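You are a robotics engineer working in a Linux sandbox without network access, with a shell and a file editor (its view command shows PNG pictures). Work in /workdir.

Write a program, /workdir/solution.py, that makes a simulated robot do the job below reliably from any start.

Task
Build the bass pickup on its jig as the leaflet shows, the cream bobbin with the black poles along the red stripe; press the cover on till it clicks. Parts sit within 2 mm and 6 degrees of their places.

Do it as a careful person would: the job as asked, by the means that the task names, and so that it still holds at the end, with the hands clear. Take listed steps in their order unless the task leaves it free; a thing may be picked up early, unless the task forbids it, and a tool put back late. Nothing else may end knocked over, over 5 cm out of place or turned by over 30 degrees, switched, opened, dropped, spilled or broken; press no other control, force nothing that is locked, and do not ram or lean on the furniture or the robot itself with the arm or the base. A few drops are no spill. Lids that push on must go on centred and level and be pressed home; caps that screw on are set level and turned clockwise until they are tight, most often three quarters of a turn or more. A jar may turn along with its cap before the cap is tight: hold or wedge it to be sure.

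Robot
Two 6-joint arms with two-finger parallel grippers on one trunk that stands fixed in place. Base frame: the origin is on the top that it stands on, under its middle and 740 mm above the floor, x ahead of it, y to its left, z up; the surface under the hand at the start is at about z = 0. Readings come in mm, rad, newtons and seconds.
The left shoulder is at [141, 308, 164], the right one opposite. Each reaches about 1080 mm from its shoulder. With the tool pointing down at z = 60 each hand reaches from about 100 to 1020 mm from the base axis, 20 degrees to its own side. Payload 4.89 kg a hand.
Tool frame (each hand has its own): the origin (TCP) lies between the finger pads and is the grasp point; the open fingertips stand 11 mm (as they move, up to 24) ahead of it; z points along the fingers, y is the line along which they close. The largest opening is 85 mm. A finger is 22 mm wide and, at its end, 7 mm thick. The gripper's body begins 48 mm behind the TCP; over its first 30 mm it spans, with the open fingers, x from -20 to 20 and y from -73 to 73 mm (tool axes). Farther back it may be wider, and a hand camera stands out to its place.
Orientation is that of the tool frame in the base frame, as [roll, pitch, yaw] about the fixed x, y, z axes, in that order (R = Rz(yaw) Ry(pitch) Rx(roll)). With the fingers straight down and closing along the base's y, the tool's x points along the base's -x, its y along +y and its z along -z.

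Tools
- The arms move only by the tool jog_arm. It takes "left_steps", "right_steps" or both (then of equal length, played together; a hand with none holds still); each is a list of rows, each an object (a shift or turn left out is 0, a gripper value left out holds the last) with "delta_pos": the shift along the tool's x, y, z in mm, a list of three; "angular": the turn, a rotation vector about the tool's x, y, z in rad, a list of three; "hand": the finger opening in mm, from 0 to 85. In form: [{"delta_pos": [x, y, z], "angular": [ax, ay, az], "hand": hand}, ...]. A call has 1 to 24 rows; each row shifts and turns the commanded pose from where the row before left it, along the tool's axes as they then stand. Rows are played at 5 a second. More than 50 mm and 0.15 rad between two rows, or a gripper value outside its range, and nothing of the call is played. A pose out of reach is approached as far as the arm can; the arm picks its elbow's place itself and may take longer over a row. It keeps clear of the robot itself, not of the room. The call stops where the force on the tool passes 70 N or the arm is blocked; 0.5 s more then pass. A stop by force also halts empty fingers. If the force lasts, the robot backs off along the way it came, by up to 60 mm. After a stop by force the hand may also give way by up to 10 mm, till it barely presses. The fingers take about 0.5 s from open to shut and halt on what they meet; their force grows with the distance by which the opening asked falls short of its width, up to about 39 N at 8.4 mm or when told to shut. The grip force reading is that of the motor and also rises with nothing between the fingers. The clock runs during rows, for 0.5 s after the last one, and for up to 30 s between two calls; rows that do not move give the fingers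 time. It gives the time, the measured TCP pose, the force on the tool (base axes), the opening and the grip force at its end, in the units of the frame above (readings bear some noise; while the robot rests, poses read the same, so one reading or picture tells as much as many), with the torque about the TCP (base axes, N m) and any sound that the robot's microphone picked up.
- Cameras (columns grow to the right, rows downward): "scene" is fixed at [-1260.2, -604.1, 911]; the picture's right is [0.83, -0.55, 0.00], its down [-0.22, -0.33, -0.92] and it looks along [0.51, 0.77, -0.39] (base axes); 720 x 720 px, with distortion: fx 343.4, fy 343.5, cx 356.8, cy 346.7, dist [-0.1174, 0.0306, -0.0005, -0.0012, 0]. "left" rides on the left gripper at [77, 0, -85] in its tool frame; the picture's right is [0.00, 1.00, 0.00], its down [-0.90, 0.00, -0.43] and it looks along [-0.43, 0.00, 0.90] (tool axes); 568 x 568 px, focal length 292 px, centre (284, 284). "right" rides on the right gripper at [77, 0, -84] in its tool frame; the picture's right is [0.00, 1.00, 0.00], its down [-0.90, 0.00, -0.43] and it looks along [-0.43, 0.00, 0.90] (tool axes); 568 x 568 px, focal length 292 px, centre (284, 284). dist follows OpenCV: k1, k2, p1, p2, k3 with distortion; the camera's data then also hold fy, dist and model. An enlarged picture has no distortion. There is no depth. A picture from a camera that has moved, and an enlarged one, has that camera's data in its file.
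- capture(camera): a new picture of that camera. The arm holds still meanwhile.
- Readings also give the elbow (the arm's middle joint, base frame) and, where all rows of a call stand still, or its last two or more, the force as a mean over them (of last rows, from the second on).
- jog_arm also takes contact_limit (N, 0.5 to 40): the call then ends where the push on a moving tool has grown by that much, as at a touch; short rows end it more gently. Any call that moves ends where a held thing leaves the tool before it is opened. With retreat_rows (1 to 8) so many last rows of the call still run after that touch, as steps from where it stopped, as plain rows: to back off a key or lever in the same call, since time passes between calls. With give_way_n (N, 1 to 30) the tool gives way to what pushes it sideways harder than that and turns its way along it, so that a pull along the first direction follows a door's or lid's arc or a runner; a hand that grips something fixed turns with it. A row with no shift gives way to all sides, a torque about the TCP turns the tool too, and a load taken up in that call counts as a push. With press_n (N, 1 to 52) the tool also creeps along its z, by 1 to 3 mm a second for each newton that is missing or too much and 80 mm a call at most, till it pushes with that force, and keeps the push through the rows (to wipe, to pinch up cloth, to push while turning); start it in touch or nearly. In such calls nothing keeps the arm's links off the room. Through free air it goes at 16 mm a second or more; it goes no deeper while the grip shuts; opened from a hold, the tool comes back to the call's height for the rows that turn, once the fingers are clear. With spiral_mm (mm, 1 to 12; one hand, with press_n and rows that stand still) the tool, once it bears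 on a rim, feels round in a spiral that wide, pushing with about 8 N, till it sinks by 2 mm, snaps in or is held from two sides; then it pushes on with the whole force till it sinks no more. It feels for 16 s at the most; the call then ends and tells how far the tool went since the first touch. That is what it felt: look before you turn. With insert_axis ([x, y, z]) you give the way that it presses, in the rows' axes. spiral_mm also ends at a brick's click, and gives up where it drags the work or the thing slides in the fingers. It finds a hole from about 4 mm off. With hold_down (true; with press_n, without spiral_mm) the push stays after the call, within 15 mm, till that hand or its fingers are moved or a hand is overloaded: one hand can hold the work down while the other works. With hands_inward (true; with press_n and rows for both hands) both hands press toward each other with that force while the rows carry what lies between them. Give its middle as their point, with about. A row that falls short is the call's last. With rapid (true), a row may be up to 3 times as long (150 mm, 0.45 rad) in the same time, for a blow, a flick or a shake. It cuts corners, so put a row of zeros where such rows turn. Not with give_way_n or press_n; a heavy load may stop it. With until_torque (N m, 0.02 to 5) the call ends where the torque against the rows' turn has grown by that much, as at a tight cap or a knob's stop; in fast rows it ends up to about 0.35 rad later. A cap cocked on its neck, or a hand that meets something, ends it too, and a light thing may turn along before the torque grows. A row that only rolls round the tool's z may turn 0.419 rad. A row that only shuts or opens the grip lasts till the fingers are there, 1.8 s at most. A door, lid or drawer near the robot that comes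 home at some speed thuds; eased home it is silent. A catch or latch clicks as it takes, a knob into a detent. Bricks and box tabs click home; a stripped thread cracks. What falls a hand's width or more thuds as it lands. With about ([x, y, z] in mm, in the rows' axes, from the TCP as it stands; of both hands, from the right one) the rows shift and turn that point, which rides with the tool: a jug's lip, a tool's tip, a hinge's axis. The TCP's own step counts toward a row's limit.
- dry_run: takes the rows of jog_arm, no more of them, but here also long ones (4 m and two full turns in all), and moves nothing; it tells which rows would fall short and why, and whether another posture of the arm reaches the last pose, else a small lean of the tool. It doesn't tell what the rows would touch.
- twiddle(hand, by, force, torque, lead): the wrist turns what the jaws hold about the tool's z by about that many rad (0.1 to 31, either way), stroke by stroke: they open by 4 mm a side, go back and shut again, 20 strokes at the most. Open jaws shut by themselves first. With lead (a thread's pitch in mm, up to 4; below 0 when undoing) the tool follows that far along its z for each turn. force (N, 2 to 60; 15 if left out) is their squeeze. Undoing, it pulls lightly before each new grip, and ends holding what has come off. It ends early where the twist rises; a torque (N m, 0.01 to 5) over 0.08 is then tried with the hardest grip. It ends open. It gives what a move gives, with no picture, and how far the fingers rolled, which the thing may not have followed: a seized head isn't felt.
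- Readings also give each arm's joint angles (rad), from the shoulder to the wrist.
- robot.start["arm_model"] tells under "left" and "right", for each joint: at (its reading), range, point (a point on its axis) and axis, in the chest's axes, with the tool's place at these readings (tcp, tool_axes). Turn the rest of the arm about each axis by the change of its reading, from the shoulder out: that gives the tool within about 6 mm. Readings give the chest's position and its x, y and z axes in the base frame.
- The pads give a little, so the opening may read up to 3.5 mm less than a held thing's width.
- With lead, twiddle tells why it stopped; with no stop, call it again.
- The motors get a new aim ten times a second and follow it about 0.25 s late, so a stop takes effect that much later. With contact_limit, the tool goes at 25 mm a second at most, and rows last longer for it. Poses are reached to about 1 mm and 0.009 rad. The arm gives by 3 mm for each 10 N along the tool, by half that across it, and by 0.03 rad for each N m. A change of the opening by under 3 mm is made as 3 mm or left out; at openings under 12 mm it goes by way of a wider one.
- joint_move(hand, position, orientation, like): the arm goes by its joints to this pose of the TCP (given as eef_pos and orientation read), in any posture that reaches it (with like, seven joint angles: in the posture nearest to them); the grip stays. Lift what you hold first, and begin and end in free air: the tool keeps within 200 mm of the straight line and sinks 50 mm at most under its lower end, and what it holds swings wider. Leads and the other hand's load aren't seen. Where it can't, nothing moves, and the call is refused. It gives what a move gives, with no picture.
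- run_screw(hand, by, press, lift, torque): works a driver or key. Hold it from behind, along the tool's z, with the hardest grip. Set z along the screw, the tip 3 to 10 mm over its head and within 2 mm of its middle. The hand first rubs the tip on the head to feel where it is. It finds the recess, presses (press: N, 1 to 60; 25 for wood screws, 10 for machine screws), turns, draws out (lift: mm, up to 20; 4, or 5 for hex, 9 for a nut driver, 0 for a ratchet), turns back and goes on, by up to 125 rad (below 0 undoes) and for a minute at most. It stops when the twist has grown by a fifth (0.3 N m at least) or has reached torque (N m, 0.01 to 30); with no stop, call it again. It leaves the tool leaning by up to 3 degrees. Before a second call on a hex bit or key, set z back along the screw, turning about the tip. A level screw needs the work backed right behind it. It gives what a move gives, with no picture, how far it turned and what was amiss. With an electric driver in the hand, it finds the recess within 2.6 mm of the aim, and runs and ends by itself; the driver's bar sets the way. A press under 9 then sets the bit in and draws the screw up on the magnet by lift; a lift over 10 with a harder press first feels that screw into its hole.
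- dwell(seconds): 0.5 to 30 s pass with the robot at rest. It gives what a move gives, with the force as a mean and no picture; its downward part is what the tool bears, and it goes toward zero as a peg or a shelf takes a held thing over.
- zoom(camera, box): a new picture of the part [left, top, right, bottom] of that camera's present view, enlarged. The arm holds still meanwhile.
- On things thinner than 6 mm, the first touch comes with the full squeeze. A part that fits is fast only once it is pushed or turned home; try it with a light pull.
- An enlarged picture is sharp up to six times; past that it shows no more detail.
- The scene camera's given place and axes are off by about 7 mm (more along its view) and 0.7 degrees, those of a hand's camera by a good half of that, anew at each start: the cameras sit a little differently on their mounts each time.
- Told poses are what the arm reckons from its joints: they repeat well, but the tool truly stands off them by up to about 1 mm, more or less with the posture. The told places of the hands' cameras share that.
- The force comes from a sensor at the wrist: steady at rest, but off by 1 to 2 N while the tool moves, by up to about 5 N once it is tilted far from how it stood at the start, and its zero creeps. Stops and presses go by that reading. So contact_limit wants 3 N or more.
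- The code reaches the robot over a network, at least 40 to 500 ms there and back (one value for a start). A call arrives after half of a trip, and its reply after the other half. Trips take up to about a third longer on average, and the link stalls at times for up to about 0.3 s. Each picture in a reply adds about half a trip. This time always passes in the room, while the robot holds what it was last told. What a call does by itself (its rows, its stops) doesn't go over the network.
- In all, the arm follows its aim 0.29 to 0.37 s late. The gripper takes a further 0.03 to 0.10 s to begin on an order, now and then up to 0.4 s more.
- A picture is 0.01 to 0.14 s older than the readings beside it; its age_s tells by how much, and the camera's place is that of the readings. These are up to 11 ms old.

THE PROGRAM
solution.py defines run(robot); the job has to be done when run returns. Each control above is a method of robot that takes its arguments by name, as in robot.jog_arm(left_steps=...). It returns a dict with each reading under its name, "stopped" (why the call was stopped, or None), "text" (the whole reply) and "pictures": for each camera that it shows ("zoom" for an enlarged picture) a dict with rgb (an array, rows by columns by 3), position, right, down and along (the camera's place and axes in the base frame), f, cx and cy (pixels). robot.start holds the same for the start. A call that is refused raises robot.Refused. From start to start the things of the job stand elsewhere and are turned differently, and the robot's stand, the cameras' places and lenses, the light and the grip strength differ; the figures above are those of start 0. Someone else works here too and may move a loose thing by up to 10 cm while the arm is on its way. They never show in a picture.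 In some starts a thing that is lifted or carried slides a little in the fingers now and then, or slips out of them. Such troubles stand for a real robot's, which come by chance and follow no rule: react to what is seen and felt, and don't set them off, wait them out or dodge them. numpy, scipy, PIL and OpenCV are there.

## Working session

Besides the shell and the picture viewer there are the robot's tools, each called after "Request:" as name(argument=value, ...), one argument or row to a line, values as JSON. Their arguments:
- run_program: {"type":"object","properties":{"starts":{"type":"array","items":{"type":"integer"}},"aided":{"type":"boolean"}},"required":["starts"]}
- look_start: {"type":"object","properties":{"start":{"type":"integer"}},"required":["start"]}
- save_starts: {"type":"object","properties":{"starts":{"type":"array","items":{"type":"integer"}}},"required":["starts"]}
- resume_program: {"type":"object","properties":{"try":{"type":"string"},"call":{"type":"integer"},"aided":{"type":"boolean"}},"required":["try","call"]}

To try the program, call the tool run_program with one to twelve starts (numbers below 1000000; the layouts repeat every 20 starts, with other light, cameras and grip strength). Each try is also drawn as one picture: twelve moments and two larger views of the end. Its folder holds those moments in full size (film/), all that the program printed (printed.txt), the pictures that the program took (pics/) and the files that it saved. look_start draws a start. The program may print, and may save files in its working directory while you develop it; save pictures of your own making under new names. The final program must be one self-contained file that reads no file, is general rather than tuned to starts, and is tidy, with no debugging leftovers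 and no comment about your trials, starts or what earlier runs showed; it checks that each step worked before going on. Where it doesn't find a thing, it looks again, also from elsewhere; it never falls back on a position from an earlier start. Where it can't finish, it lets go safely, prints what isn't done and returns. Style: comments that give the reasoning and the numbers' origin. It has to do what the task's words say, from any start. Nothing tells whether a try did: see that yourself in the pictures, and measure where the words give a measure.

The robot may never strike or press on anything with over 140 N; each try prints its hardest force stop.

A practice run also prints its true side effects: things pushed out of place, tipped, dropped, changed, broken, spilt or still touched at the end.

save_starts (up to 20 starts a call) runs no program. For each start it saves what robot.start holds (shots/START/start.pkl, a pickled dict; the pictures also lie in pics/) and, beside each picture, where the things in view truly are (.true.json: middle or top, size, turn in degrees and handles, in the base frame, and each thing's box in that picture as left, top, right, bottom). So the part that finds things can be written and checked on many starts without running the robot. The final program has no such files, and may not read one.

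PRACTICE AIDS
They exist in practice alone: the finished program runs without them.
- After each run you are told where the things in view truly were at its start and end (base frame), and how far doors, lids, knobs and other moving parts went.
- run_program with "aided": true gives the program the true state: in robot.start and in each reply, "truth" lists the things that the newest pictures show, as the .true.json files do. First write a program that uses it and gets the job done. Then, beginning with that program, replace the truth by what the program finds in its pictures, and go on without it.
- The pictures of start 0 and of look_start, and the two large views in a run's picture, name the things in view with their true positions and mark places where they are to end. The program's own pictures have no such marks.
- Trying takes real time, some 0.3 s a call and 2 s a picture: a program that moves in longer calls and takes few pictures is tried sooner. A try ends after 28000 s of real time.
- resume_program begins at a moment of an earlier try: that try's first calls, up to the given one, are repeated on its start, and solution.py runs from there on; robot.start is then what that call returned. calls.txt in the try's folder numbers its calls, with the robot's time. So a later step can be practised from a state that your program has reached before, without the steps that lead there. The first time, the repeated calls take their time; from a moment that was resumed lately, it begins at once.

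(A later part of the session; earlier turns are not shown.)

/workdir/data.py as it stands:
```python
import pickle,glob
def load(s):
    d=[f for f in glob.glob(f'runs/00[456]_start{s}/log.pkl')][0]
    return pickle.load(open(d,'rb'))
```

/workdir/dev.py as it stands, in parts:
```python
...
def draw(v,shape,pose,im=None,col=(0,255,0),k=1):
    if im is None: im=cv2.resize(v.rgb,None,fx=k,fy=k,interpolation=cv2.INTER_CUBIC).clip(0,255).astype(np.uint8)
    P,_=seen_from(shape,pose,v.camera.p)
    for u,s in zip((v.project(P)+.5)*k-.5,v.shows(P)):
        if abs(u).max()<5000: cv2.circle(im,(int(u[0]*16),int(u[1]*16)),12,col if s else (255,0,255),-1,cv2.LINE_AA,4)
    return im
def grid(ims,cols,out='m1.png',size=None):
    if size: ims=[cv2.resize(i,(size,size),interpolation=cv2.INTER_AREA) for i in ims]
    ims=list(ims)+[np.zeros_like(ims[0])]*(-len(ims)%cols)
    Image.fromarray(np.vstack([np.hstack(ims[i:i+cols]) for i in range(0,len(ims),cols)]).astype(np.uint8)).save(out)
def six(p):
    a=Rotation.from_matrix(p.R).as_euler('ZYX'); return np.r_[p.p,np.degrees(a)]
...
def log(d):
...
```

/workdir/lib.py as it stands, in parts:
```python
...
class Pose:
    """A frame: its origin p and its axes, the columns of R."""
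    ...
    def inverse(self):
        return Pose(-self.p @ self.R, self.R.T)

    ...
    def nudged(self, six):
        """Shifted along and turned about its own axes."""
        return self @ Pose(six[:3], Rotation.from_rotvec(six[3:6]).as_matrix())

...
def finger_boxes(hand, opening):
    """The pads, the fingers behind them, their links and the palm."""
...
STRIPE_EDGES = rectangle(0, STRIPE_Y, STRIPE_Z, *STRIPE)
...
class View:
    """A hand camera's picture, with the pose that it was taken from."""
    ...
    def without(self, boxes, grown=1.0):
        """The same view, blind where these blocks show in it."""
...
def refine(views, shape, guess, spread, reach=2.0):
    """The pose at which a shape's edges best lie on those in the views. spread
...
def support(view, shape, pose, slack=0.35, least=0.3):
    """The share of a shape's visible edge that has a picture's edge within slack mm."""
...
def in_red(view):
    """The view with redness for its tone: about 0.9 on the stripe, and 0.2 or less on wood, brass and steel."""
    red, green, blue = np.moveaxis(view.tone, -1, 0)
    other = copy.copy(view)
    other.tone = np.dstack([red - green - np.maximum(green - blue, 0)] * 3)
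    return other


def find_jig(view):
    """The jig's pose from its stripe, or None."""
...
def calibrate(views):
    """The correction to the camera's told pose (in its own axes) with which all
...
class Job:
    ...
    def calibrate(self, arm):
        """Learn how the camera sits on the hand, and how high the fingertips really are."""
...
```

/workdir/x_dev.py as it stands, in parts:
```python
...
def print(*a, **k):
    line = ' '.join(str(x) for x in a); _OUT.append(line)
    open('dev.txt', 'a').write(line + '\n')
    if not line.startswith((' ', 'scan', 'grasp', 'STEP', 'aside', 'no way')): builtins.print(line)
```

```bash
cd /workdir && grep -v "  move" runs/021_start54/dev.txt | cut -c1-170 | awk '/^STEP 11/{p=1} p' | head -70
```

```text
STEP 11 cover 621.3
grasp left [ 435.03 -188.29   32.74  -34.75    0.01   -0.02] 0.0
      pic 123 again
   again cover 0.93 [ 434.66 -187.67    9.01  145.22    0.01    0.01] by [-0.36  0.63 -0.  ] 
      pic 124 again
   again cover 0.96 [ 434.67 -187.98    9.04  145.23   -0.      0.04] by [ 0.01 -0.3   0.03] 
   at grasp [ 0.18 -0.03  0.2  -0.04 -0.   -0.17] [ 0.1 -0.7 -0.3]
      pic 125 held
   held 0.92 [   0.19    0.26  -23.99 -179.97    0.25    0.16] was [ -0.07 -24.03   0.11]
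   jig [305.77 -28.81 -90.07] 1.00
   built bobbin 0.00 [  0.05 -10.97   0.14]
   built bobbin 0.00 [-0.71 12.2  -0.01]
      pic 126 held
   held 0.96 [   0.23    0.23  -23.96 -179.96    0.29    0.21] was [  0.19 -23.99   0.25]
   jig [305.93 -28.88 -90.07] 1.00
   built bobbin 0.00 [  0.05 -10.97   0.14]
   built bobbin 0.00 [-0.71 12.2  -0.01]
   rubbed [ 0.21 -0.27  5.41] [ 0.   0.  -0.4]
   lowered [-0.39 -0.17  1.11] [ 0.1 -0.4  0.1] bottom 0.0 in
   touch 1.0
   press -1.6 [-3.1  3.9 32.5] 42.0 ['heard: snap']
      pic 127 set
   jig [305.91 -29.03 -90.11] 1.00
   built cover 0.98 [-0.16  0.44 -0.03]
   proud -1.6 [0.9787234042553191] ['heard: snap']
the cover is not in its seat; trying again
STEP 11 cover 662.4
scan left [336.35 -28.87 190.     0.     0.     0.  ] ['cover']
      pic 128 scan
      pic 129 scan
   cover 0.48 0.90 [306.25 -28.51  38.19  89.91  -0.11  -0.18]
      pic 130 scan
   cover 0.39 0.71 [306.51 -47.22  37.03  90.18  -2.07  -0.99]
      pic 131 scan
   cover 0.37 0.72 [306.57  -9.73  37.16  89.71   1.27  -1.16]
scan left [306.35   1.13 190.    90.     0.     0.  ] ['cover']
      pic 132 scan
      pic 133 scan
   cover 0.44 0.99 [306.36 -28.16  38.13  89.9   -0.42  -1.36]
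      pic 134 scan
   cover 0.42 0.53 [306.6  -10.86  37.    88.93   7.73  -1.76]
      pic 135 scan
   cover 0.37 0.68 [306.5  -47.13  38.1   89.89  -0.74  -2.78]
scan left [306.35 -58.87 190.   -90.     0.     0.  ] ['cover']
      pic 136 scan
      pic 137 scan
   cover 0.45 0.86 [306.27 -28.84  38.13  89.93   0.09  -1.23]
      pic 138 scan
   cover 0.39 0.49 [306.37 -46.81  36.39  90.55  -7.91  -0.84]
      pic 139 scan
   cover 0.36 0.60 [306.45  -9.89  38.17  89.98   0.43  -2.42]
scan left [430.67 -16.94 190.   -34.38   0.     0.  ] ['cover']
      pic 140 scan
      pic 141 scan
   cover 0.46 0.46 [303.84 -47.65  32.06  87.54  -5.72   3.91]
      pic 142 scan
   cover 0.45 0.94 [306.45 -28.75  38.03  89.96   0.2   -0.36]
      pic 143 scan
   cover 0.36 0.64 [306.71  -9.68  38.61  89.98   0.27  -0.82]
grasp left [306.37  -9.57  62.34 -90.02  -0.27   0.82] 0.0
      pic 144 again
   again cover 0.69 [306.48  -9.78  38.    89.84  -0.17  -0.32] by [-0.23 -0.09 -0.61] 
      pic 145 again
   again cover 0.62 [306.04  -8.62  40.06  90.42  -2.02   0.12] by [-0.44  1.16  2.06] 
   at grasp [-0.25  0.21 -0.32  0.05 -0.24  0.03] [ 0.8 -0.4 -0.2]
      pic 146 held
   held 0.72 [  1.58   0.31 -25.48 179.48   2.11  -0.2 ] was [  0.16 -23.62  -0.02]
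   jig [305.88 -28.74 -90.04] 1.00
   built bobbin 0.00 [  0.05 -10.97   0.14]
   built bobbin 0.00 [-0.71 12.2  -0.01]
```

```bash
cd /workdir && grep -v "  move" runs/021_start49/dev.txt | cut -c1-170 | awk '/^STEP 0/{p=1} p' | head -100; cat dev.py
```

```text
STEP 0 baseplate 98.6
grasp left [410.4  224.29  40.5  -89.99   0.16   0.05] 0.0
      pic 37 again
   again baseplate 0.89 [408.69 226.43  19.88  89.84   0.61   0.1 ] by [-1.73  2.08  2.8 ] 
      pic 38 again
   again baseplate 0.89 [408.73 226.7   19.9   89.79   0.63   0.25] by [0.04 0.27 0.02] 
   at grasp [ 0.05 -0.11  0.05 -0.    0.06  0.1 ] [-0.3 -0.2  0.4]
      pic 39 held
   held 0.80 [  -0.13    0.01  -23.69 -179.83    0.08    0.05] was [ -0.03 -23.67   0.06]
   jig [302.94  71.12 -90.18] 0.98
      pic 40 held
   held 0.79 [  -0.09    0.11  -23.72 -179.87    0.05   -0.48] was [ -0.13 -23.69   0.08]
   jig [302.72  71.03 -90.21] 0.95
   lowered [ 0.13 -0.42 10.85] [0.4 0.2 0.2] bottom 0.0 BLOCKED
      pic 41 held
   held 0.85 [ -0.18   0.16 -23.72 179.96   0.03  -0.69] was [ -0.09 -23.72   0.05]
   jig [302.66  71.05 -90.17] 1.00
   lowered [ 0.24 -0.13 10.65] [0.3 0.2 0.6] bottom 0.0 BLOCKED
      pic 42 held
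   held 0.90 [ -0.11   0.16 -23.48 179.91   0.49  -0.37] was [ -0.18 -23.72   0.03]
   jig [302.82  71.11 -90.2 ] 0.98
   lowered [-0.42 -0.37 11.09] [0.1 0.3 0.9] bottom 0.0 BLOCKED
      pic 43 held
   held 0.88 [ -0.13   0.19 -23.5  179.88   0.45  -0.66] was [ -0.11 -23.48   0.49]
   jig [302.91  71.13 -90.17] 0.98
   lowered [-0.31 -0.19 10.77] [0.5 0.5 0.4] bottom 0.0 BLOCKED
      pic 44 held
   held 0.81 [ -0.19   0.14 -23.49 179.87   0.49  -0.35] was [ -0.13 -23.5    0.45]
   jig [302.52  70.98 -90.22] 0.93
   lowered [-0.31 -0.09 11.38] [ 0.3 -0.1  0.7] bottom 0.0 BLOCKED
      pic 45 held
   held 0.87 [ -0.2    0.19 -23.49 179.9    0.49  -0.57] was [ -0.19 -23.49   0.49]
   jig [302.76  70.93 -90.24] 0.95
   lowered [-0.73 -0.2  11.18] [-0.2  0.   0.8] bottom 0.0 BLOCKED
      pic 46 held
   held 0.84 [ -0.12   0.18 -23.51 179.91   0.45  -0.63] was [ -0.2  -23.49   0.49]
   jig [302.58  70.99 -90.22] 0.98
   lowered [-0.18  0.26 10.97] [0.3 0.3 0.4] bottom 0.0 BLOCKED
aside [ 302.78 -201.43    0.     90.      0.      0.  ] [ 302.85 -201.74   23.5   -89.91    0.45   -0.63]
grasp left [ 302.78 -201.43   23.42  -90.      0.      0.  ] 0.0
      pic 47 again
   again baseplate 0.93 [ 303.06 -201.59    7.89   90.13   -4.15    0.23] by [ 0.28 -0.16  7.89] 
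grasp left [ 303.16 -203.29   31.25  -89.87    4.15   -0.23] 0.0
      pic 48 again
   again baseplate 0.87 [ 303.   -201.78    8.24   90.06   -4.63    0.36] by [-0.06 -0.19  0.35] 
      pic 49 again
   again baseplate 0.89 [ 303.24 -201.87    7.72   90.11   -4.3     0.32] by [ 0.23 -0.09 -0.52] 
   at grasp [ 0.26 -0.14  0.11  0.19  0.17 -0.07] [0.1 0.2 0.3]
      pic 50 held
   held 0.83 [  -0.38    0.1   -23.61 -179.72    0.27   -0.59] was [ -0.16 -23.63   0.23]
   jig [302.89  71.2  -90.19] 0.98
      pic 51 held
   held 0.83 [  -0.26    0.08  -23.6  -179.7     0.33   -0.65] was [ -0.38 -23.61   0.27]
   jig [302.77  71.24 -90.19] 0.98
   lowered [-0.42  0.06 10.17] [-0.1  0.2 -0.4] bottom 0.0 BLOCKED
      pic 52 held
   held 0.77 [  -0.17    0.07  -23.55 -179.79    0.6    -0.41] was [ -0.26 -23.6    0.33]
   jig [303.    70.97 -90.22] 0.95
   lowered [-0.08 -0.19  9.92] [ 0.8  0.7 -0.2] bottom 0.0 BLOCKED
      pic 53 held
   held 0.81 [  -0.09    0.07  -23.51 -179.85    0.76   -0.47] was [ -0.17 -23.55   0.6 ]
   jig [302.7   71.09 -90.17] 0.95
   lowered [-0.51  0.03 10.86] [ 0.3 -0.2  0.7] bottom 0.0 BLOCKED
      pic 54 held
   held 0.80 [  -0.26    0.06  -23.5  -179.83    0.81   -0.32] was [ -0.09 -23.51   0.76]
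   jig [302.84  71.34 -90.22] 0.98
   rubbed [-0.52 -0.11  6.78] [ 0.5 -0.6 -0.7]
   stop [-0.36  0.04  2.37] [0.6 0.  0.1]
   lowered [-0.36  0.09  2.37] [0.1 0.  0.6] bottom 0.0 in
   touch -0.5
      pic 55 set
   jig [302.89  70.92 -90.29] 0.98
   built baseplate 0.69 [ 0.33 -0.04 -0.04]
   proud -0.5 [0.6897810218978102] []
STEP 1 cream bobbin 234.4
grasp left [390.1   68.57  39.57 -93.07   0.     0.01] 0.0
      pic 56 again
   again bobbin 0.96 [388.62  71.35  12.5   86.87  -0.03   0.19] by [-1.49  2.78  3.48] 
      pic 57 again
   again bobbin 0.98 [388.76  71.78  12.47  86.84   0.08   0.17] by [ 0.14  0.43 -0.03] 
   lining 0.28 0.22
   at grasp [ 0.41 -0.1   0.36 -0.04 -0.15  0.08] [-0.1  0.   0.5]
      pic 58 held
   held 0.90 [ -0.77   0.2  -30.9   -0.08   0.12  -0.07] was [ -0.49 -30.9    0.15]
   jig [302.99  71.12 -90.19] 1.00
   built baseplate 0.80 [0.37 0.69 0.46]
      pic 59 held
   held 0.90 [ -0.76   0.21 -30.9   -0.09   0.13  -0.05] was [ -0.77 -30.9    0.12]
   jig [303.01  71.11 -90.16] 1.00
   built baseplate 0.74 [0.41 1.07 0.84]
   lowered [ 0.55 -0.15  9.27] [0.5 0.1 0.4] bottom 0.0 BLOCKED
      pic 60 held
   held 0.88 [ -0.72   0.2  -30.88  -0.13   0.02  -0.05] was [ -0.76 -30.9    0.13]
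   jig [302.98  70.98 -90.17] 1.00
   built baseplate 0.77 [0.4  0.91 0.66]
   lowered [-0.12  0.32  9.49] [0.  0.1 0.8] bottom 0.0 BLOCKED
      pic 61 held
   held 0.92 [ -0.71   0.21 -30.87  -0.16  -0.06  -0.03] was [ -0.72 -30.88   0.02]
   jig [303.17  71.01 -90.17] 1.00
   built baseplate 0.82 [0.33 0.92 0.76]
from lib import *
import lib
import pickle,glob,time
from PIL import Image
from data import load
np.set_printoptions(precision=2,suppress=True,linewidth=170)
D=np.diag([-1.,1,-1])
def mkview(p,cal=np.zeros(6)):
    v=View(p,Pose(p['eef'],Rotation.from_euler('xyz',p['ori']).as_matrix()@D),p['opening'],cal); v.meta=p; return v
def draw(v,shape,pose,im=None,col=(0,255,0),k=1):
    if im is None: im=cv2.resize(v.rgb,None,fx=k,fy=k,interpolation=cv2.INTER_CUBIC).clip(0,255).astype(np.uint8)
    P,_=seen_from(shape,pose,v.camera.p)
    for u,s in zip((v.project(P)+.5)*k-.5,v.shows(P)):
        if abs(u).max()<5000: cv2.circle(im,(int(u[0]*16),int(u[1]*16)),12,col if s else (255,0,255),-1,cv2.LINE_AA,4)
    return im
def grid(ims,cols,out='m1.png',size=None):
    if size: ims=[cv2.resize(i,(size,size),interpolation=cv2.INTER_AREA) for i in ims]
    ims=list(ims)+[np.zeros_like(ims[0])]*(-len(ims)%cols)
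    Image.fromarray(np.vstack([np.hstack(ims[i:i+cols]) for i in range(0,len(ims),cols)]).astype(np.uint8)).save(out)
def six(p):
    a=Rotation.from_matrix(p.R).as_euler('ZYX'); return np.r_[p.p,np.degrees(a)]
CAL=pickle.load(open('cal.pkl','rb')); JIGS={k:Pose(*v) for k,v in pickle.load(open('jig.pkl','rb')).items()}
def views(s,tags):
    return [mkview(p,CAL[s,p['hand']]) for p in load(s) if p['tag'] in tags and 'rgb' in p]
def truth(s): return load(s)[-1]['things']
def log(d):
    L=pickle.load(open((d if '/' in d else glob.glob('runs/'+d)[0])+'/log.pkl','rb')); cal=L[-1]['cal']; V=[]
    for p in L[:-1]:
        if 'rgb' not in p: continue
        if np.ndim(p['rgb'])<3: p['rgb']=cv2.imdecode(p['rgb'],1)
        c=cal.get(p['hand'])
        if p['hand']=='scene': continue
        c=c or list(cal.values())[0]
        v=View(p,c['correction']); v.hand=v.told@Pose(*c['mount']).inverse(); v=v.without(finger_boxes(v.hand,p['opening'])); v.meta=p; v.tag=p['tag']; v.jig=Pose(*c['jig']); V.append(v)
    return V,L[-1]

def alltruth(V):
    T=[]
    for v in V:
        for t in v.meta['truth'] or []:
            if not any(u['name']==t['name'] and np.linalg.norm(np.subtract(u['centre'],t['centre']))<3 for u in T): T.append(t)
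    return T
def tbox(t): return Box(Pose.of(*t['centre'],math.radians(t['yaw'])),-np.array(t['size'])/2,np.array(t['size'])/2)
def armboxes(v):
    out=[]
    for sg in(1,-1):
        base=np.array([60,420.*sg]); mine=(v.meta['hand']=='left')==(sg==1)
        p=(v.hand@[0,0,140])[:2] if mine else np.array([430,500*sg]); x,y=p-base
        h=math.atan2(y,x)+sg*math.asin(135/math.hypot(x,y)); f=Pose.of(*base,0,h)
        out+=[*round_block(f,76,0,100),Box(f,(-58,sg*60,110),(58,-sg*205,220))]
    return out
DIRS=sorted(glob.glob('runs/009*')+glob.glob('runs/010*'))

lib.six=six; lib.TAG=['']
```

```bash
cd /workdir && for d in runs/01[5-9]_* runs/02*; do [ -f $d/dev.txt ] && { echo "$d: $(grep -m1 -B1 '   press' $d/dev.txt | tr '\n' ' ')"; }; done; cat > t22.py <<'E'
from dev import *
import sys
for d in sorted(glob.glob('runs/02*')):
    if '54' in d: continue
    L=pickle.load(open(d+'/log.pkl','rb')); cal=L[-1]['cal']; del L
    for s,c in cal.items():
        print(d,s,c['correction'][:3],np.degrees(c['correction'][3:]),c['jig'][0],'bias',c['bias'],'mount',c['mount'][0])
E
python3 t22.py
```

```text
runs/017_start0: 
runs/017_start12:    touch 1.5    press -0.1 [-2.1 -3.1 33.1] 37.5 ['heard: snap'] 
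runs/017_start3:    touch 1.2    press -0.3 [-5.2  7.1 34.7] 37.2 ['heard: snap'] 
runs/020_start40:    touch 1.3    press -0.4 [-2.6  5.2 32.3] 36.0 ['heard: snap'] 
runs/020_start41:    touch 1.2    press 0.1 [-4.   6.  33.5] 36.0 ['heard: snap'] 
runs/020_start42:    touch 1.3    press -0.3 [-3.6  7.2 34.5] 37.4 ['heard: snap'] 
runs/020_start44:    touch 1.3    press -0.2 [-4.8  7.7 35.3] 37.6 ['heard: snap'] 
runs/020_start50:    touch 1.3    press -0.1 [-4.5  4.7 35.3] 36.9 ['heard: snap'] 
runs/020_start51:    touch 1.4    press -0.1 [-2.1  3.3 33.9] 36.3 ['heard: snap'] 
runs/021_start45:    touch 1.2    press -0.1 [-6.5  5.9 33.8] 36.8 ['heard: snap'] 
runs/021_start47:    touch 1.3    press -3.8 [-4.3  7.3 32.7] 52.0 ['heard: snap'] 
runs/021_start48:    touch 1.5    press 0.0 [-7.6  6.1 33.8] 37.2 ['heard: snap'] 
runs/021_start49: 
runs/021_start53:    touch 1.1    press -0.5 [-2.6  8.4 33.4] 38.1 ['heard: snap'] 
runs/021_start54:    touch 1.0    press -1.6 [-3.1  3.9 32.5] 42.0 ['heard: snap'] 
runs/020_start40 left [ 2.02 -0.41  3.33] [-0.02  0.12 -0.18] [206.46  69.63  29.  ] bias [ 0.98 -0.27  0.27] mount [-76.89   0.05  84.63]
runs/020_start40 right [ 0.79 -3.01  1.8 ] [ 0.24  0.19 -0.07] [206.02  69.75  29.  ] bias [ 0.94 -0.16  0.57] mount [-76.79  -0.05  84.35]
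runs/020_start41 left [-1.12 -0.6  -6.85] [-0.23 -0.03 -0.14] [254.35  19.32  29.  ] bias [-0.41 -1.39  0.77] mount [-76.83  -0.06  84.42]
runs/020_start41 right [-2.55 -1.7   8.48] [ 0.22 -0.31  0.2 ] [254.9  19.1  29. ] bias [-0.31 -1.14  0.57] mount [-76.74  -0.04  84.47]
runs/020_start42 left [ 0.56 -0.32 -7.76] [-0.24  0.14 -0.03] [255.38  17.97  29.  ] bias [-0.15 -1.4   0.37] mount [-76.82   0.1   84.73]
runs/020_start42 right [ 1.05 -1.09  1.55] [-0.24  0.07  0.1 ] [255.34  18.55  29.  ] bias [-0.16 -1.16  0.27] mount [-76.78   0.12  84.75]
runs/020_start44 left [2.54 4.38 3.23] [-0.49  0.03 -0.35] [205.36 -31.09  29.  ] bias [ 0.49 -1.27  0.67] mount [-76.93  -0.03  84.41]
runs/020_start44 right [ 1.59  4.45 -0.6 ] [-0.04 -0.39  0.13] [205.97 -31.4   29.  ] bias [ 0.67 -1.03  0.17] mount [-76.83  -0.04  84.79]
runs/020_start50 left [-1.12 -1.09  4.67] [0.34 0.01 0.2 ] [254.28  69.87  29.  ] bias [-1.02 -0.07  0.37] mount [-76.95  -0.03  84.81]
runs/020_start50 right [-3.47  0.41  2.25] [-0.06 -0.39  0.24] [254.46  70.22  29.  ] bias [-0.98 -0.26 -0.23] mount [-76.86  -0.03  85.28]
runs/020_start51 left [-3.12  0.01 -3.6 ] [ 0.03 -0.46 -0.01] [204.4   19.97  29.  ] bias [-0.68 -0.55  0.57] mount [-76.89  -0.07  84.33]
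runs/020_start51 right [2.36 1.18 3.91] [ 0.23 -0.04  0.67] [204.66  19.72  29.  ] bias [-0.5  -0.36  0.37] mount [-76.85  -0.11  84.46]
runs/021_start45 left [ 1.63  2.05 -3.45] [ 0.36 -0.23 -0.2 ] [304.31  70.13  29.  ] bias [-0.96  0.39  0.27] mount [-76.88   0.04  84.81]
runs/021_start45 right [-2.04  1.5  -5.25] [-0.25 -0.06 -0.22] [303.87  70.54  29.  ] bias [-1.07  0.27  0.57] mount [-76.69  -0.08  84.3 ]
runs/021_start47 left [ 2.69 -1.78  0.99] [ 0.09 -0.07  0.11] [305.2   21.01  29.  ] bias [ 0.15  1.43 -0.03] mount [-76.81   0.07  85.18]
runs/021_start47 right [ 0.53  1.17 -4.48] [ 0.36  0.14 -0.15] [305.06  21.21  29.  ] bias [-0.25  1.09  0.67] mount [-76.68   0.22  84.34]
runs/021_start48 left [ -4.11  -3.95 -11.18] [ 0.14 -0.08 -0.28] [305.93  71.    29.  ] bias [1.   0.89 0.57] mount [-75.9    0.06  82.92]
runs/021_start48 right [ 1.89 -4.23 -1.14] [-0.49  0.1   0.06] [306.13  70.77  29.  ] bias [0.82 0.67 0.17] mount [-76.74   0.07  84.89]
runs/021_start49 left [ 2.13 -2.97  7.65] [ 0.05 -0.25  0.3 ] [303.22  68.57  29.  ] bias [-1.37  0.01  0.67] mount [-76.79   0.01  84.54]
runs/021_start49 right [1.2  4.77 7.59] [-0.05 -0.01 -0.21] [303.05  69.88  29.  ] bias [-1.33  0.02  0.17] mount [-77.13  -0.09  84.78]
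runs/021_start53 left [-1.81  0.68 -1.57] [ 0.01  0.21 -0.13] [204.03 -29.06  29.  ] bias [-0.72  1.13  0.07] mount [-76.79   0.07  85.11]
runs/021_start53 right [-3.62  1.47  0.24] [-0.51  0.07  0.02] [203.83 -29.2   29.  ] bias [-0.84  1.12  0.67] mount [-76.71  -0.08  84.33]
```

```bash
cd /workdir && head -80 runs/021_start49/dev.txt | grep -v "  pic" | cut -c1-150
```

```text
      move [-0.2 -0.4 -0.4] [0.   0.06 0.21] 
      move [ 0.5  0.  -0.4] [0.29 0.11 0.09] 
      move [-0.2  0.3 -0.2] [-0.21  0.11  0.21] 
      move [-0.1  0.3 -0.2] [-0.21  0.11  0.21] 
      move [ 1.46 -0.31  0.4 ] [ 0.11  0.   -0.32] 
      move [-0.54 -1.21 -0.6 ] [ 0.11 -0.17 -0.09] 
      move [ 0.81  0.17 -0.1 ] [-0.01  0.11  0.09] 
      move [ 0.01 -0.29  0.  ] [-0.    0.11  0.21] 
      move [ 0.61 -0.33  0.  ] [ 0.19  0.11 -0.09] 
      move [0.08 0.13 0.23] [ 0.08 -0.11  0.09] 
      move [-0.13  0.41 -0.3 ] [0.07 0.   0.03] 
      move [-0.19  0.04  0.97] [-0.09 -0.11 -0.09] 
scan left [363.22  68.57 390.     0.     0.     0.  ] ['cover', 'baseplate', 'bobbin', 'pole']
   cover 0.76 0.93 [ 437.7  -138.08   16.94    7.38    0.08    0.12]
   baseplate 0.54 0.90 [410.42 224.35  17.08  90.01  -0.16  -0.05]
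   bobbin 0.89 0.88 [390.11  68.57   9.03  86.93  -0.    -0.01]
   bobbin 0.72 0.91 [446.66  19.95   9.02  79.83   0.01  -0.01]
      move [ 0.01 -0.16  0.17] [-0.09 -0.11 -0.09] 
scan left [363.22 218.57 260.     0.     0.     0.  ] ['pole']
   pole 0.79 0.90 [406.79 325.71   8.5    0.    -0.01  -0.01] 0.3181702196598053
   pole 0.77 0.84 [364.06 195.93  17.5   -0.    -0.01  -0.  ] 0.49220967292785645
   pole 0.76 0.74 [199.51  84.51   8.5    0.    -0.02  -0.01] 0.9334936738014221
   pole 0.73 0.82 [205.42 217.39   8.5    0.     0.01  -0.  ] None
   pole 0.60 0.73 [328.77 268.7   17.5    0.    -0.01  -0.01] None
   pole 0.59 0.84 [231.2   -7.04  17.5   -0.    -0.01  -0.01] 0.1427922248840332
   pole 0.49 0.25 [321.31   3.56  37.5    0.    -0.     0.  ] None
      move [-0.07  0.21  0.27] [-0.21 -0.23 -0.09] 
scan left [215.   180.   260.     0.    25.21   0.  ] ['pole']
   pole 0.64 0.88 [ 51.04 113.17   8.5    0.    -0.    -0.01] 0.36525073647499084
   pole 0.48 0.31 [207.4   94.04   8.5    0.    -0.     0.  ] 0.9173566699028015
   pole 0.34 0.39 [211.38 218.79   8.5    0.     0.    -0.  ] None
   pole 0.32 0.14 [174.34 -76.74   4.75  -3.38  90.     0.32] 1.0706690549850464
   pole 0.31 0.16 [ 173.88 -114.14    4.75   -3.5    90.      0.19] 1.0919220447540283
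   pole 0.31 0.28 [ 185.42  201.71    4.75 -179.57   90.    173.41] 0.9534230828285217
      move [-0.27  0.51 -0.83] [-0.06  0.17  0.21] 
      move [-1.4 -0.1  0.5] [ 0.21 -0.06  0.03] 
      move [-1.3 -0.1  0.5] [ 0.21 -0.06  0.03] 
      move [-0.65 -0.39  0.2 ] [0.07 0.06 0.03] 
      move [-0.33  0.11  0.  ] [0.07 0.06 0.03] 
      move [0.61 0.32 0.4 ] [ 0.17  0.29 -0.09] 
      move [0.31 0.3  0.4 ] [0.07 0.   0.21] 
      move [-0.09  0.62  0.  ] [-0.14  0.23  0.09] 
      move [ 0.05 -0.48  0.13] [-0.12 -0.17 -0.09] 
      move [ 0.14 -0.3  -0.2 ] [-0.1   0.23  0.03] 
      move [-1.38  0.84 -0.23] [-0.02 -0.17 -0.03] 
scan right [363.05  69.88 390.     0.     0.     0.  ] ['pole']
```

```bash
cd /workdir && cat > t23.py <<'E'
from dev import *
import sys
L=pickle.load(open('runs/%s/log.pkl'%sys.argv[1],'rb')); cal=L[-1]['cal']
P=[p for p in L[:-1] if 'rgb' in p]
ims=[]
for side in ('left','right'):
    ps=[p for p in P if p['hand']==side][:6]
    V=[]
    for p in ps:
        p['rgb']=cv2.imdecode(p['rgb'],1)
        v=View(p,np.zeros(6)); v.hand=v.told@Pose(*cal[side]['mount']).inverse(); v=v.without(finger_boxes(v.hand,p['opening'])); V.append(v)
        print(side,six(v.hand),p['eef'],p.get('age_s'), p['f'])
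    for v in V: 
        j=find_jig(v); print('  rough',None if j is None else six(j))
    c,j=calibrate(V[1:])
    print(c[:3],np.degrees(c[3:]),six(j))
    for v in V:
        v.camera=v.told.nudged(c)
        r=refine([in_red(v)],STRIPE_EDGES,j,[5,5,10,.01,.03,.05],reach=3.0)
        print('   ',six(r),support(in_red(v),STRIPE_EDGES,j,least=.1))
        ims.append(draw(v,STRIPE_EDGES,j))
grid(ims,4,size=500)
E
python3 t23.py 021_start49
```

```text
left [298.31 100.23 390.5   -0.12   0.12   0.13] [299.9, 100.3, 389.8] 0.04 291.7
left [294.65  -3.49 159.92  -0.1    0.03  -0.3 ] [296.2, -3.5, 159.4] 0.034 699.0
left [293.33 135.72 159.17  -0.12  -0.16  -0.08] [294.7, 135.6, 158.4] 0.022 702.0
left [289.34  66.88  99.69 -90.25   0.05   0.06] [290.8, 67.0, 98.9] 0.033 595.9
left [298.65  66.43  99.64  -0.19   0.16   0.19] [300.0, 66.5, 99.0] 0.025 552.2
left [289.17  66.54  99.62  90.04   0.1   -0.08] [290.6, 66.5, 99.0] 0.041 595.9
  rough [304.99  66.77  29.   -90.21   0.     0.  ]
  rough [304.36  72.23  29.   -89.71   0.     0.  ]
  rough [305.3   64.72  29.   -89.73   0.     0.  ]
  rough [300.59  66.06  29.   -89.82   0.     0.  ]
  rough [305.36  68.72  29.   -89.73   0.     0.  ]
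  rough [303.53  74.71  29.   -89.71   0.     0.  ]
[ 2.13 -2.97  7.65] [ 0.05 -0.25  0.3 ] [303.22  68.57  29.   -90.1    0.     0.  ]
    [303.8   68.78  34.37 -90.09   0.27  -0.01] 0.5238095238095238
    [302.66  69.71  31.31 -90.12  -0.28   0.02] 0.9523809523809523
    [301.96  70.13  33.98 -89.77   1.16  -0.  ] 0.9523809523809523
    [303.55  69.06  31.23 -90.34   1.    -0.02] 0.9841269841269841
    [302.37  69.82  31.72 -89.89   0.52   0.02] 0.9761904761904762
    [303.86  68.29  34.16 -89.98  -0.95  -0.  ] 0.9603174603174603
right [ 297.32 -100.03  390.81    0.18    0.01    0.03] [298.7, -100.1, 390.5] 0.031 291.7
right [283.7    0.47 159.39   0.19   0.02   0.02] [285.0, 0.3, 159.2] 0.037 702.0
right [283.77 140.71 159.07   0.17   0.04  -0.  ] [285.0, 140.8, 159.0] 0.025 702.0
right [279.67  70.92  99.6  -89.7    0.23  -0.15] [281.1, 71.0, 99.4] 0.051 595.9
right [289.3   70.91  99.6    0.22   0.09   0.22] [290.8, 71.0, 99.4] 0.043 550.4
right [278.91  71.27  99.19  90.02   0.25   0.18] [280.4, 71.3, 99.0] 0.025 593.8
  rough [295.49  70.71  29.   -89.87   0.     0.  ]
  rough [296.8   70.56  29.   -90.07   0.     0.  ]
  rough [296.35  67.12  29.   -90.14   0.     0.  ]
  rough [301.5   75.38  29.   -90.08   0.     0.  ]
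  rough [296.93  68.58  29.   -90.16   0.     0.  ]
  rough [304.06  63.94  29.   -90.26   0.     0.  ]
[1.2  4.77 7.59] [-0.05 -0.01 -0.21] [303.05  69.88  29.   -89.89   0.     0.  ]
    [302.29  70.58  26.54 -90.19  -0.74   0.01] 0.7142857142857143
    [303.1   70.03  28.8  -89.85   0.09  -0.01] 1.0
    [302.53  70.31  31.02 -89.5    1.51   0.01] 1.0
    [303.29  70.22  32.12 -90.09   2.26  -0.01] 1.0
    [303.09  69.75  28.91 -89.76   0.4    0.02] 1.0
    [303.27  69.61  32.39 -89.77  -2.51  -0.  ] 1.0
```

View /workdir/m1.png

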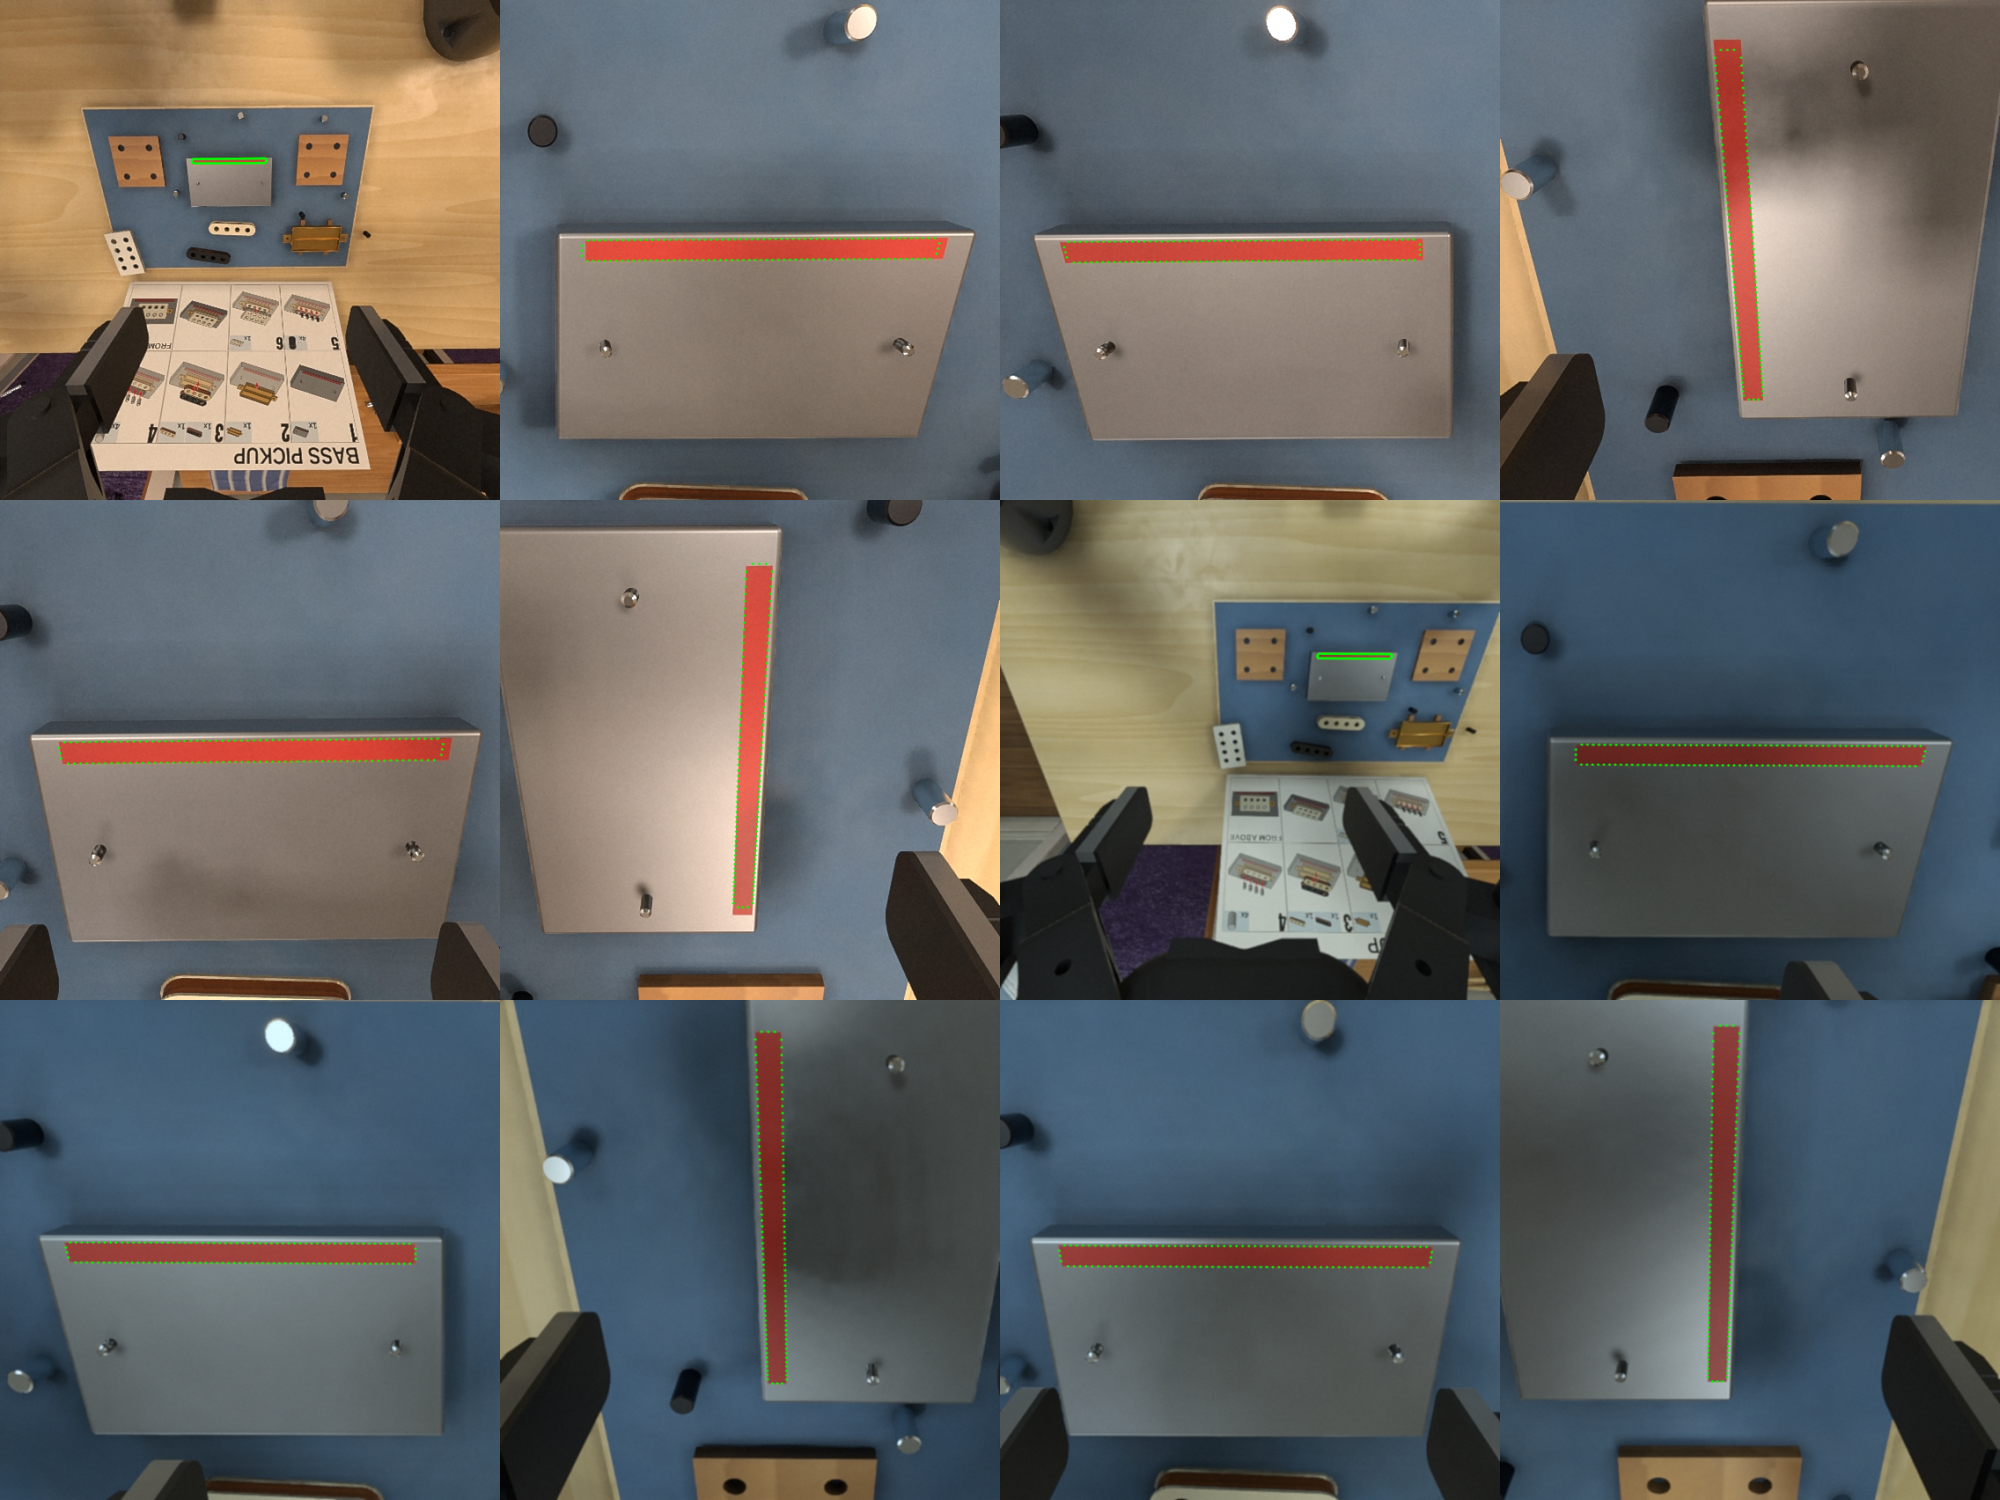

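```bash
cd /workdir && grep -n "press_n" runs/021_start47/calls.txt | head -3 | cut -c1-250; n=$(grep -n "press_n" runs/021_start47/calls.txt | head -1 | cut -d: -f1); sed -n "$((n-4)),$((n+3))p" runs/021_start47/calls.txt | cut -c1-260; ls runs/021_start47; cat x_e5.py | head -30
```

```text
calls.txt
dev.txt
film
film.png
log.pkl
pics
printed.txt
solution.py

def run(robot):
    arm = Arm(robot_start(robot), 'right')sed: invalid option -- '4'
Usage: sed [OPTION]... {script-only-if-no-other-script} [input-file]...

  -n, --quiet, --silent
                 suppress automatic printing of pattern space
      --debug
                 annotate program execution
  -e script, --expression=script
                 add the script to the commands to be executed
  -f script-file, --file=script-file
                 add the contents of script-file to the commands to be executed
  --follow-symlinks
                 follow symlinks when processing in place
  -i[SUFFIX], --in-place[=SUFFIX]
                 edit files in place (makes backup if SUFFIX supplied)
  -l N, --line-length=N
                 specify the desired line-wrap length for the 'l' command
  --posix
                 disable all GNU extensions.
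  -E, -r, --regexp-extended
                 use extended regular expressions in the script
                 (for portability use POSIX -E).
  -s, --separate
                 consider files as separate rather than as a single,
                 continuous long stream.
      --sandbox
                 operate in sandbox mode (disable e/r/w commands).
  -u, --unbuffered
                 load minimal amounts of data from the input files and flush
                 the output buffers more often
  -z, --null-data
                 separate lines by NUL characters
      --help     display this help and exit
      --version  output version information and exit

If no -e, --expression, -f, or --file option is given, then the first
non-option argument is taken as the sed script to interpret.  All
remaining arguments are names of input files; if no input files are
specified, then the standard input is read.

GNU sed home page: <https://www.gnu.org/software/sed/>.
General help using GNU software: <https://www.gnu.org/gethelp/>.
```

```bash
cd /workdir && head -3 runs/021_start47/calls.txt | cut -c1-200; awk '$0 ~ / 7[23][0-9]\.[0-9]/' runs/021_start47/calls.txt | cut -c1-200 | head -30
```

```text
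1 3.0 s jog_arm
2 6.5 s jog_arm
3 9.9 s jog_arm
474 722.0 s jog_arm
475 726.9 s jog_arm
476 729.7 s jog_arm
477 731.0 s jog_arm
478 732.5 s jog_arm
479 734.0 s jog_arm
480 736.7 s jog_arm
481 739.1 s jog_arm
```

```bash
cd /workdir && sed -n 470,488p runs/021_start47/calls.txt; cat > x_e6.py <<'E'
import numpy as np
def run(robot):
    def say(tag, r):
        print(tag, r['clock'], r['left_eef_pos'], r['left_force'], r['left_opening'], r['left_finger_force'], r['stopped'], [l for l in r['text'].splitlines() if l.startswith('heard')])
    say('start', robot.start)
    for i in range(9):
        r = robot.jog_arm(left_steps=[{'delta_pos': [0, 0, 0.75]}] * 2 + [{}] * 2)
        say(i, r)
    r = robot.jog_arm(left_steps=[{'delta_pos': [0, 0, -5]}] * 5 + [{}] * 2); say('up', r)
E
cp x_e6.py solution.py
```

```text
470 716.1 s zoom
471 717.8 s jog_arm
472 718.1 s zoom
473 719.8 s jog_arm
474 722.0 s jog_arm
475 726.9 s jog_arm
476 729.7 s jog_arm
477 731.0 s jog_arm
478 732.5 s jog_arm
479 734.0 s jog_arm
480 736.7 s jog_arm
481 739.1 s jog_arm
482 741.1 s jog_arm
483 742.6 s jog_arm
484 744.0 s jog_arm
485 744.2 s zoom
486 744.7 s dry_run
487 748.8 s jog_arm
488 749.0 s capture
```

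Request:
resume_program(
  try="021_start47",
  call=480,
)

```text
start 47: the program ran to its end; ended at 756 s after 10 calls; force stops 0; side effects: none; picture: runs/022_start47/film.png
truly, at the start (base frame, mm): brass baseplate middle [410.0, 175.0, 22.0], turned -90.0 degrees; cream wound bobbin middle [458.0, -10.0, 16.0], turned 58.0 degrees; black wound bobbin middle [440.0, -108.0, 16.0], turned -87.0 degrees; silver pole piece middle [369.0, 90.0, 18.0], turned -52.0 degrees; pickup cover middle [374.0, -154.0, 14.0], turned -112.0 degrees; drum key middle [829.0, 349.0, 66.0], turned -70.0 degrees; leaflet middle [603.0, 48.0, 133.0], turned -90.0 degrees; drum tension gauge middle [860.0, 210.0, 112.0], turned -90.0 degrees; blue parts board middle [335.0, 20.0, 9.0], turned -90.0 degrees; board wiper middle [850.0, -50.0, 75.0], turned -10.0 degrees; pickup jig middle [305.0, 20.0, 23.0], turned -90.0 degrees
truly, at the end (base frame, mm): brass baseplate middle [306.0, 20.0, 34.0], turned -90.0 degrees; pickup cover middle [306.0, 20.0, 43.0], turned -90.0 degrees; pickup jig middle [305.0, 20.0, 23.0], turned -90.0 degrees; blue parts board middle [335.0, 20.0, 9.0], turned -90.0 degrees; tape echo middle [325.0, 20.0, -130.0], turned -90.0 degrees; green parts board middle [335.0, 20.0, -185.0], turned -90.0 degrees; leaflet middle [603.0, 48.0, 133.0], turned -90.0 degrees; power valve middle [280.0, 72.0, -294.0], turned -90.0 degrees; power valve middle [350.0, 72.0, -294.0], turned -70.0 degrees; rectifier valve middle [210.0, 72.0, -302.0], turned -125.0 degrees
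start 736.7 [305.9, 19.4, 71.8] [0.2, 0.8, 1.1] 38.1 0.2 stopped in row 10 (left hand): the force on the tool changed by as much as was asked; the commanded pose now lies on the row's line, as far along as the tool got []
0 738.5 [305.6, 19.6, 71.7] [0.1, 1.2, 5.5] 38.1 0.3 None []
1 740.2 [305.8, 19.4, 71.6] [-0.3, 1.7, 8.5] 38.1 0.4 None []
2 741.9 [305.8, 19.3, 71.4] [-0.3, 0.8, 13.0] 38.8 1.3 None []
3 743.6 [306.0, 19.2, 71.3] [-0.1, 1.3, 15.8] 38.8 2.1 None []
4 746.0 [305.9, 19.3, 70.3] [0.2, 0.6, 13.3] 36.4 0.2 None ['heard: snap']
5 748.4 [306.6, 19.2, 70.5] [0.0, 2.1, 21.0] 35.7 3.0 None []
6 750.2 [307.0, 19.1, 70.3] [-0.6, 3.3, 25.7] 36.0 4.0 None []
7 751.9 [306.9, 19.0, 70.2] [-0.4, 6.1, 29.2] 36.4 4.4 None []
8 753.6 [306.6, 18.9, 70.1] [-2.9, 5.0, 34.5] 37.1 7.1 None []
up 755.4 [304.9, 20.0, 81.4] [0.7, 0.2, 0.3] 38.4 0.1 stopped in row 6 (left hand): the held thing left the tool; the commanded pose is now the measured one []
```

```bash
cd /workdir && for k in cover baseplate bobbin; do echo $k scan: $(cat runs/02[01]*/dev.txt runs/017*/dev.txt | grep "^   $k " | awk '{print $3}' | sort | uniq -c | awk '{printf "%s*%s ", $2,$1}'); echo $k again: $(cat runs/020*/dev.txt runs/021_start{45,48,53}/dev.txt runs/017*/dev.txt | grep "^   again $k " | awk '{print $3}' | sort | uniq -c | awk '{printf "%s*%s ", $2,$1}'); done; for d in runs/02[01]* runs/017*; do echo $d $(grep -B3 lining $d/dev.txt | grep "lining\|pic" | head -4| tr '\n' ' '); done
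```

```text
cover scan: 0.31*1 0.41*1 0.46*1 0.49*1 0.51*1 0.53*1 0.54*1 0.56*2 0.60*2 0.64*1 0.66*3 0.67*2 0.68*4 0.69*1 0.71*1 0.72*2 0.73*4 0.74*4 0.76*2 0.77*1 0.78*1 0.85*1 0.86*2 0.87*1 0.88*3 0.89*1 0.90*2 0.91*1 0.93*2 0.94*1 0.95*2 0.96*1 0.97*3 0.98*1 0.99*12 1.00*5
cover again: 0.87*1 0.88*1 0.90*1 0.91*2 0.92*1 0.93*2 0.94*2 0.95*5 0.96*5 0.99*3 1.00*1
baseplate scan: 0.56*1 0.76*1 0.84*1 0.86*1 0.88*2 0.89*1 0.90*1 0.91*1 0.92*3 0.93*2 0.94*1 0.95*1 0.96*1 0.97*1
baseplate again: 0.84*2 0.86*1 0.88*2 0.89*1 0.90*1 0.91*2 0.92*1 0.93*3 0.94*1 0.95*3 0.96*4 0.97*4 0.99*2
bobbin scan: 0.62*1 0.65*1 0.74*1 0.77*1 0.78*1 0.84*1 0.85*1 0.88*2 0.89*1 0.91*3 0.92*1 0.93*3 0.94*3 0.95*4 0.96*1 0.97*4 0.98*7 0.99*3 1.00*8
bobbin again: 0.17*1 0.82*1 0.85*1 0.89*2 0.90*1 0.91*2 0.92*3 0.93*4 0.95*8 0.96*4 0.97*8 0.98*20 0.99*4 1.00*3
runs/020_start40 pic 43 again lining 0.35 0.07 pic 48 again lining 0.23 -0.10
runs/020_start41 pic 49 again lining 0.43 0.14 pic 54 again lining 0.08 0.23
runs/020_start42 pic 45 again lining 0.37 0.11 pic 50 again lining 0.25 -0.07
runs/020_start44 pic 42 again lining 0.40 0.09 pic 47 again lining -0.00 0.18
runs/020_start50 pic 43 again lining 0.43 0.11 pic 48 again lining 0.29 -0.08
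runs/020_start51 pic 40 again lining 0.41 0.07 pic 44 again lining 0.38 0.07
runs/021_start45 pic 40 again lining 0.11 0.38 pic 45 again lining -0.02 0.28
runs/021_start47 pic 44 again lining 0.21 0.20 pic 49 again lining 0.26 -0.06
runs/021_start48 pic 36 again lining 0.23 0.19 pic 41 again lining 0.22 -0.02
runs/021_start49 pic 57 again lining 0.28 0.22 pic 67 again lining 0.24 0.54
runs/021_start53 pic 109 again lining 0.20 0.17 pic 114 again lining 0.18 0.13
runs/021_start54 pic 47 again lining 0.15 0.54 pic 52 again lining 0.29 -0.09
runs/017_start0 pic 42 again lining 0.38 0.10 pic 47 again lining 0.26 -0.08
runs/017_start12 pic 47 again lining 0.34 0.10 pic 52 again lining -0.02 0.18
runs/017_start3 pic 45 again lining 0.07 0.22 pic 50 again lining 0.30 -0.07
```

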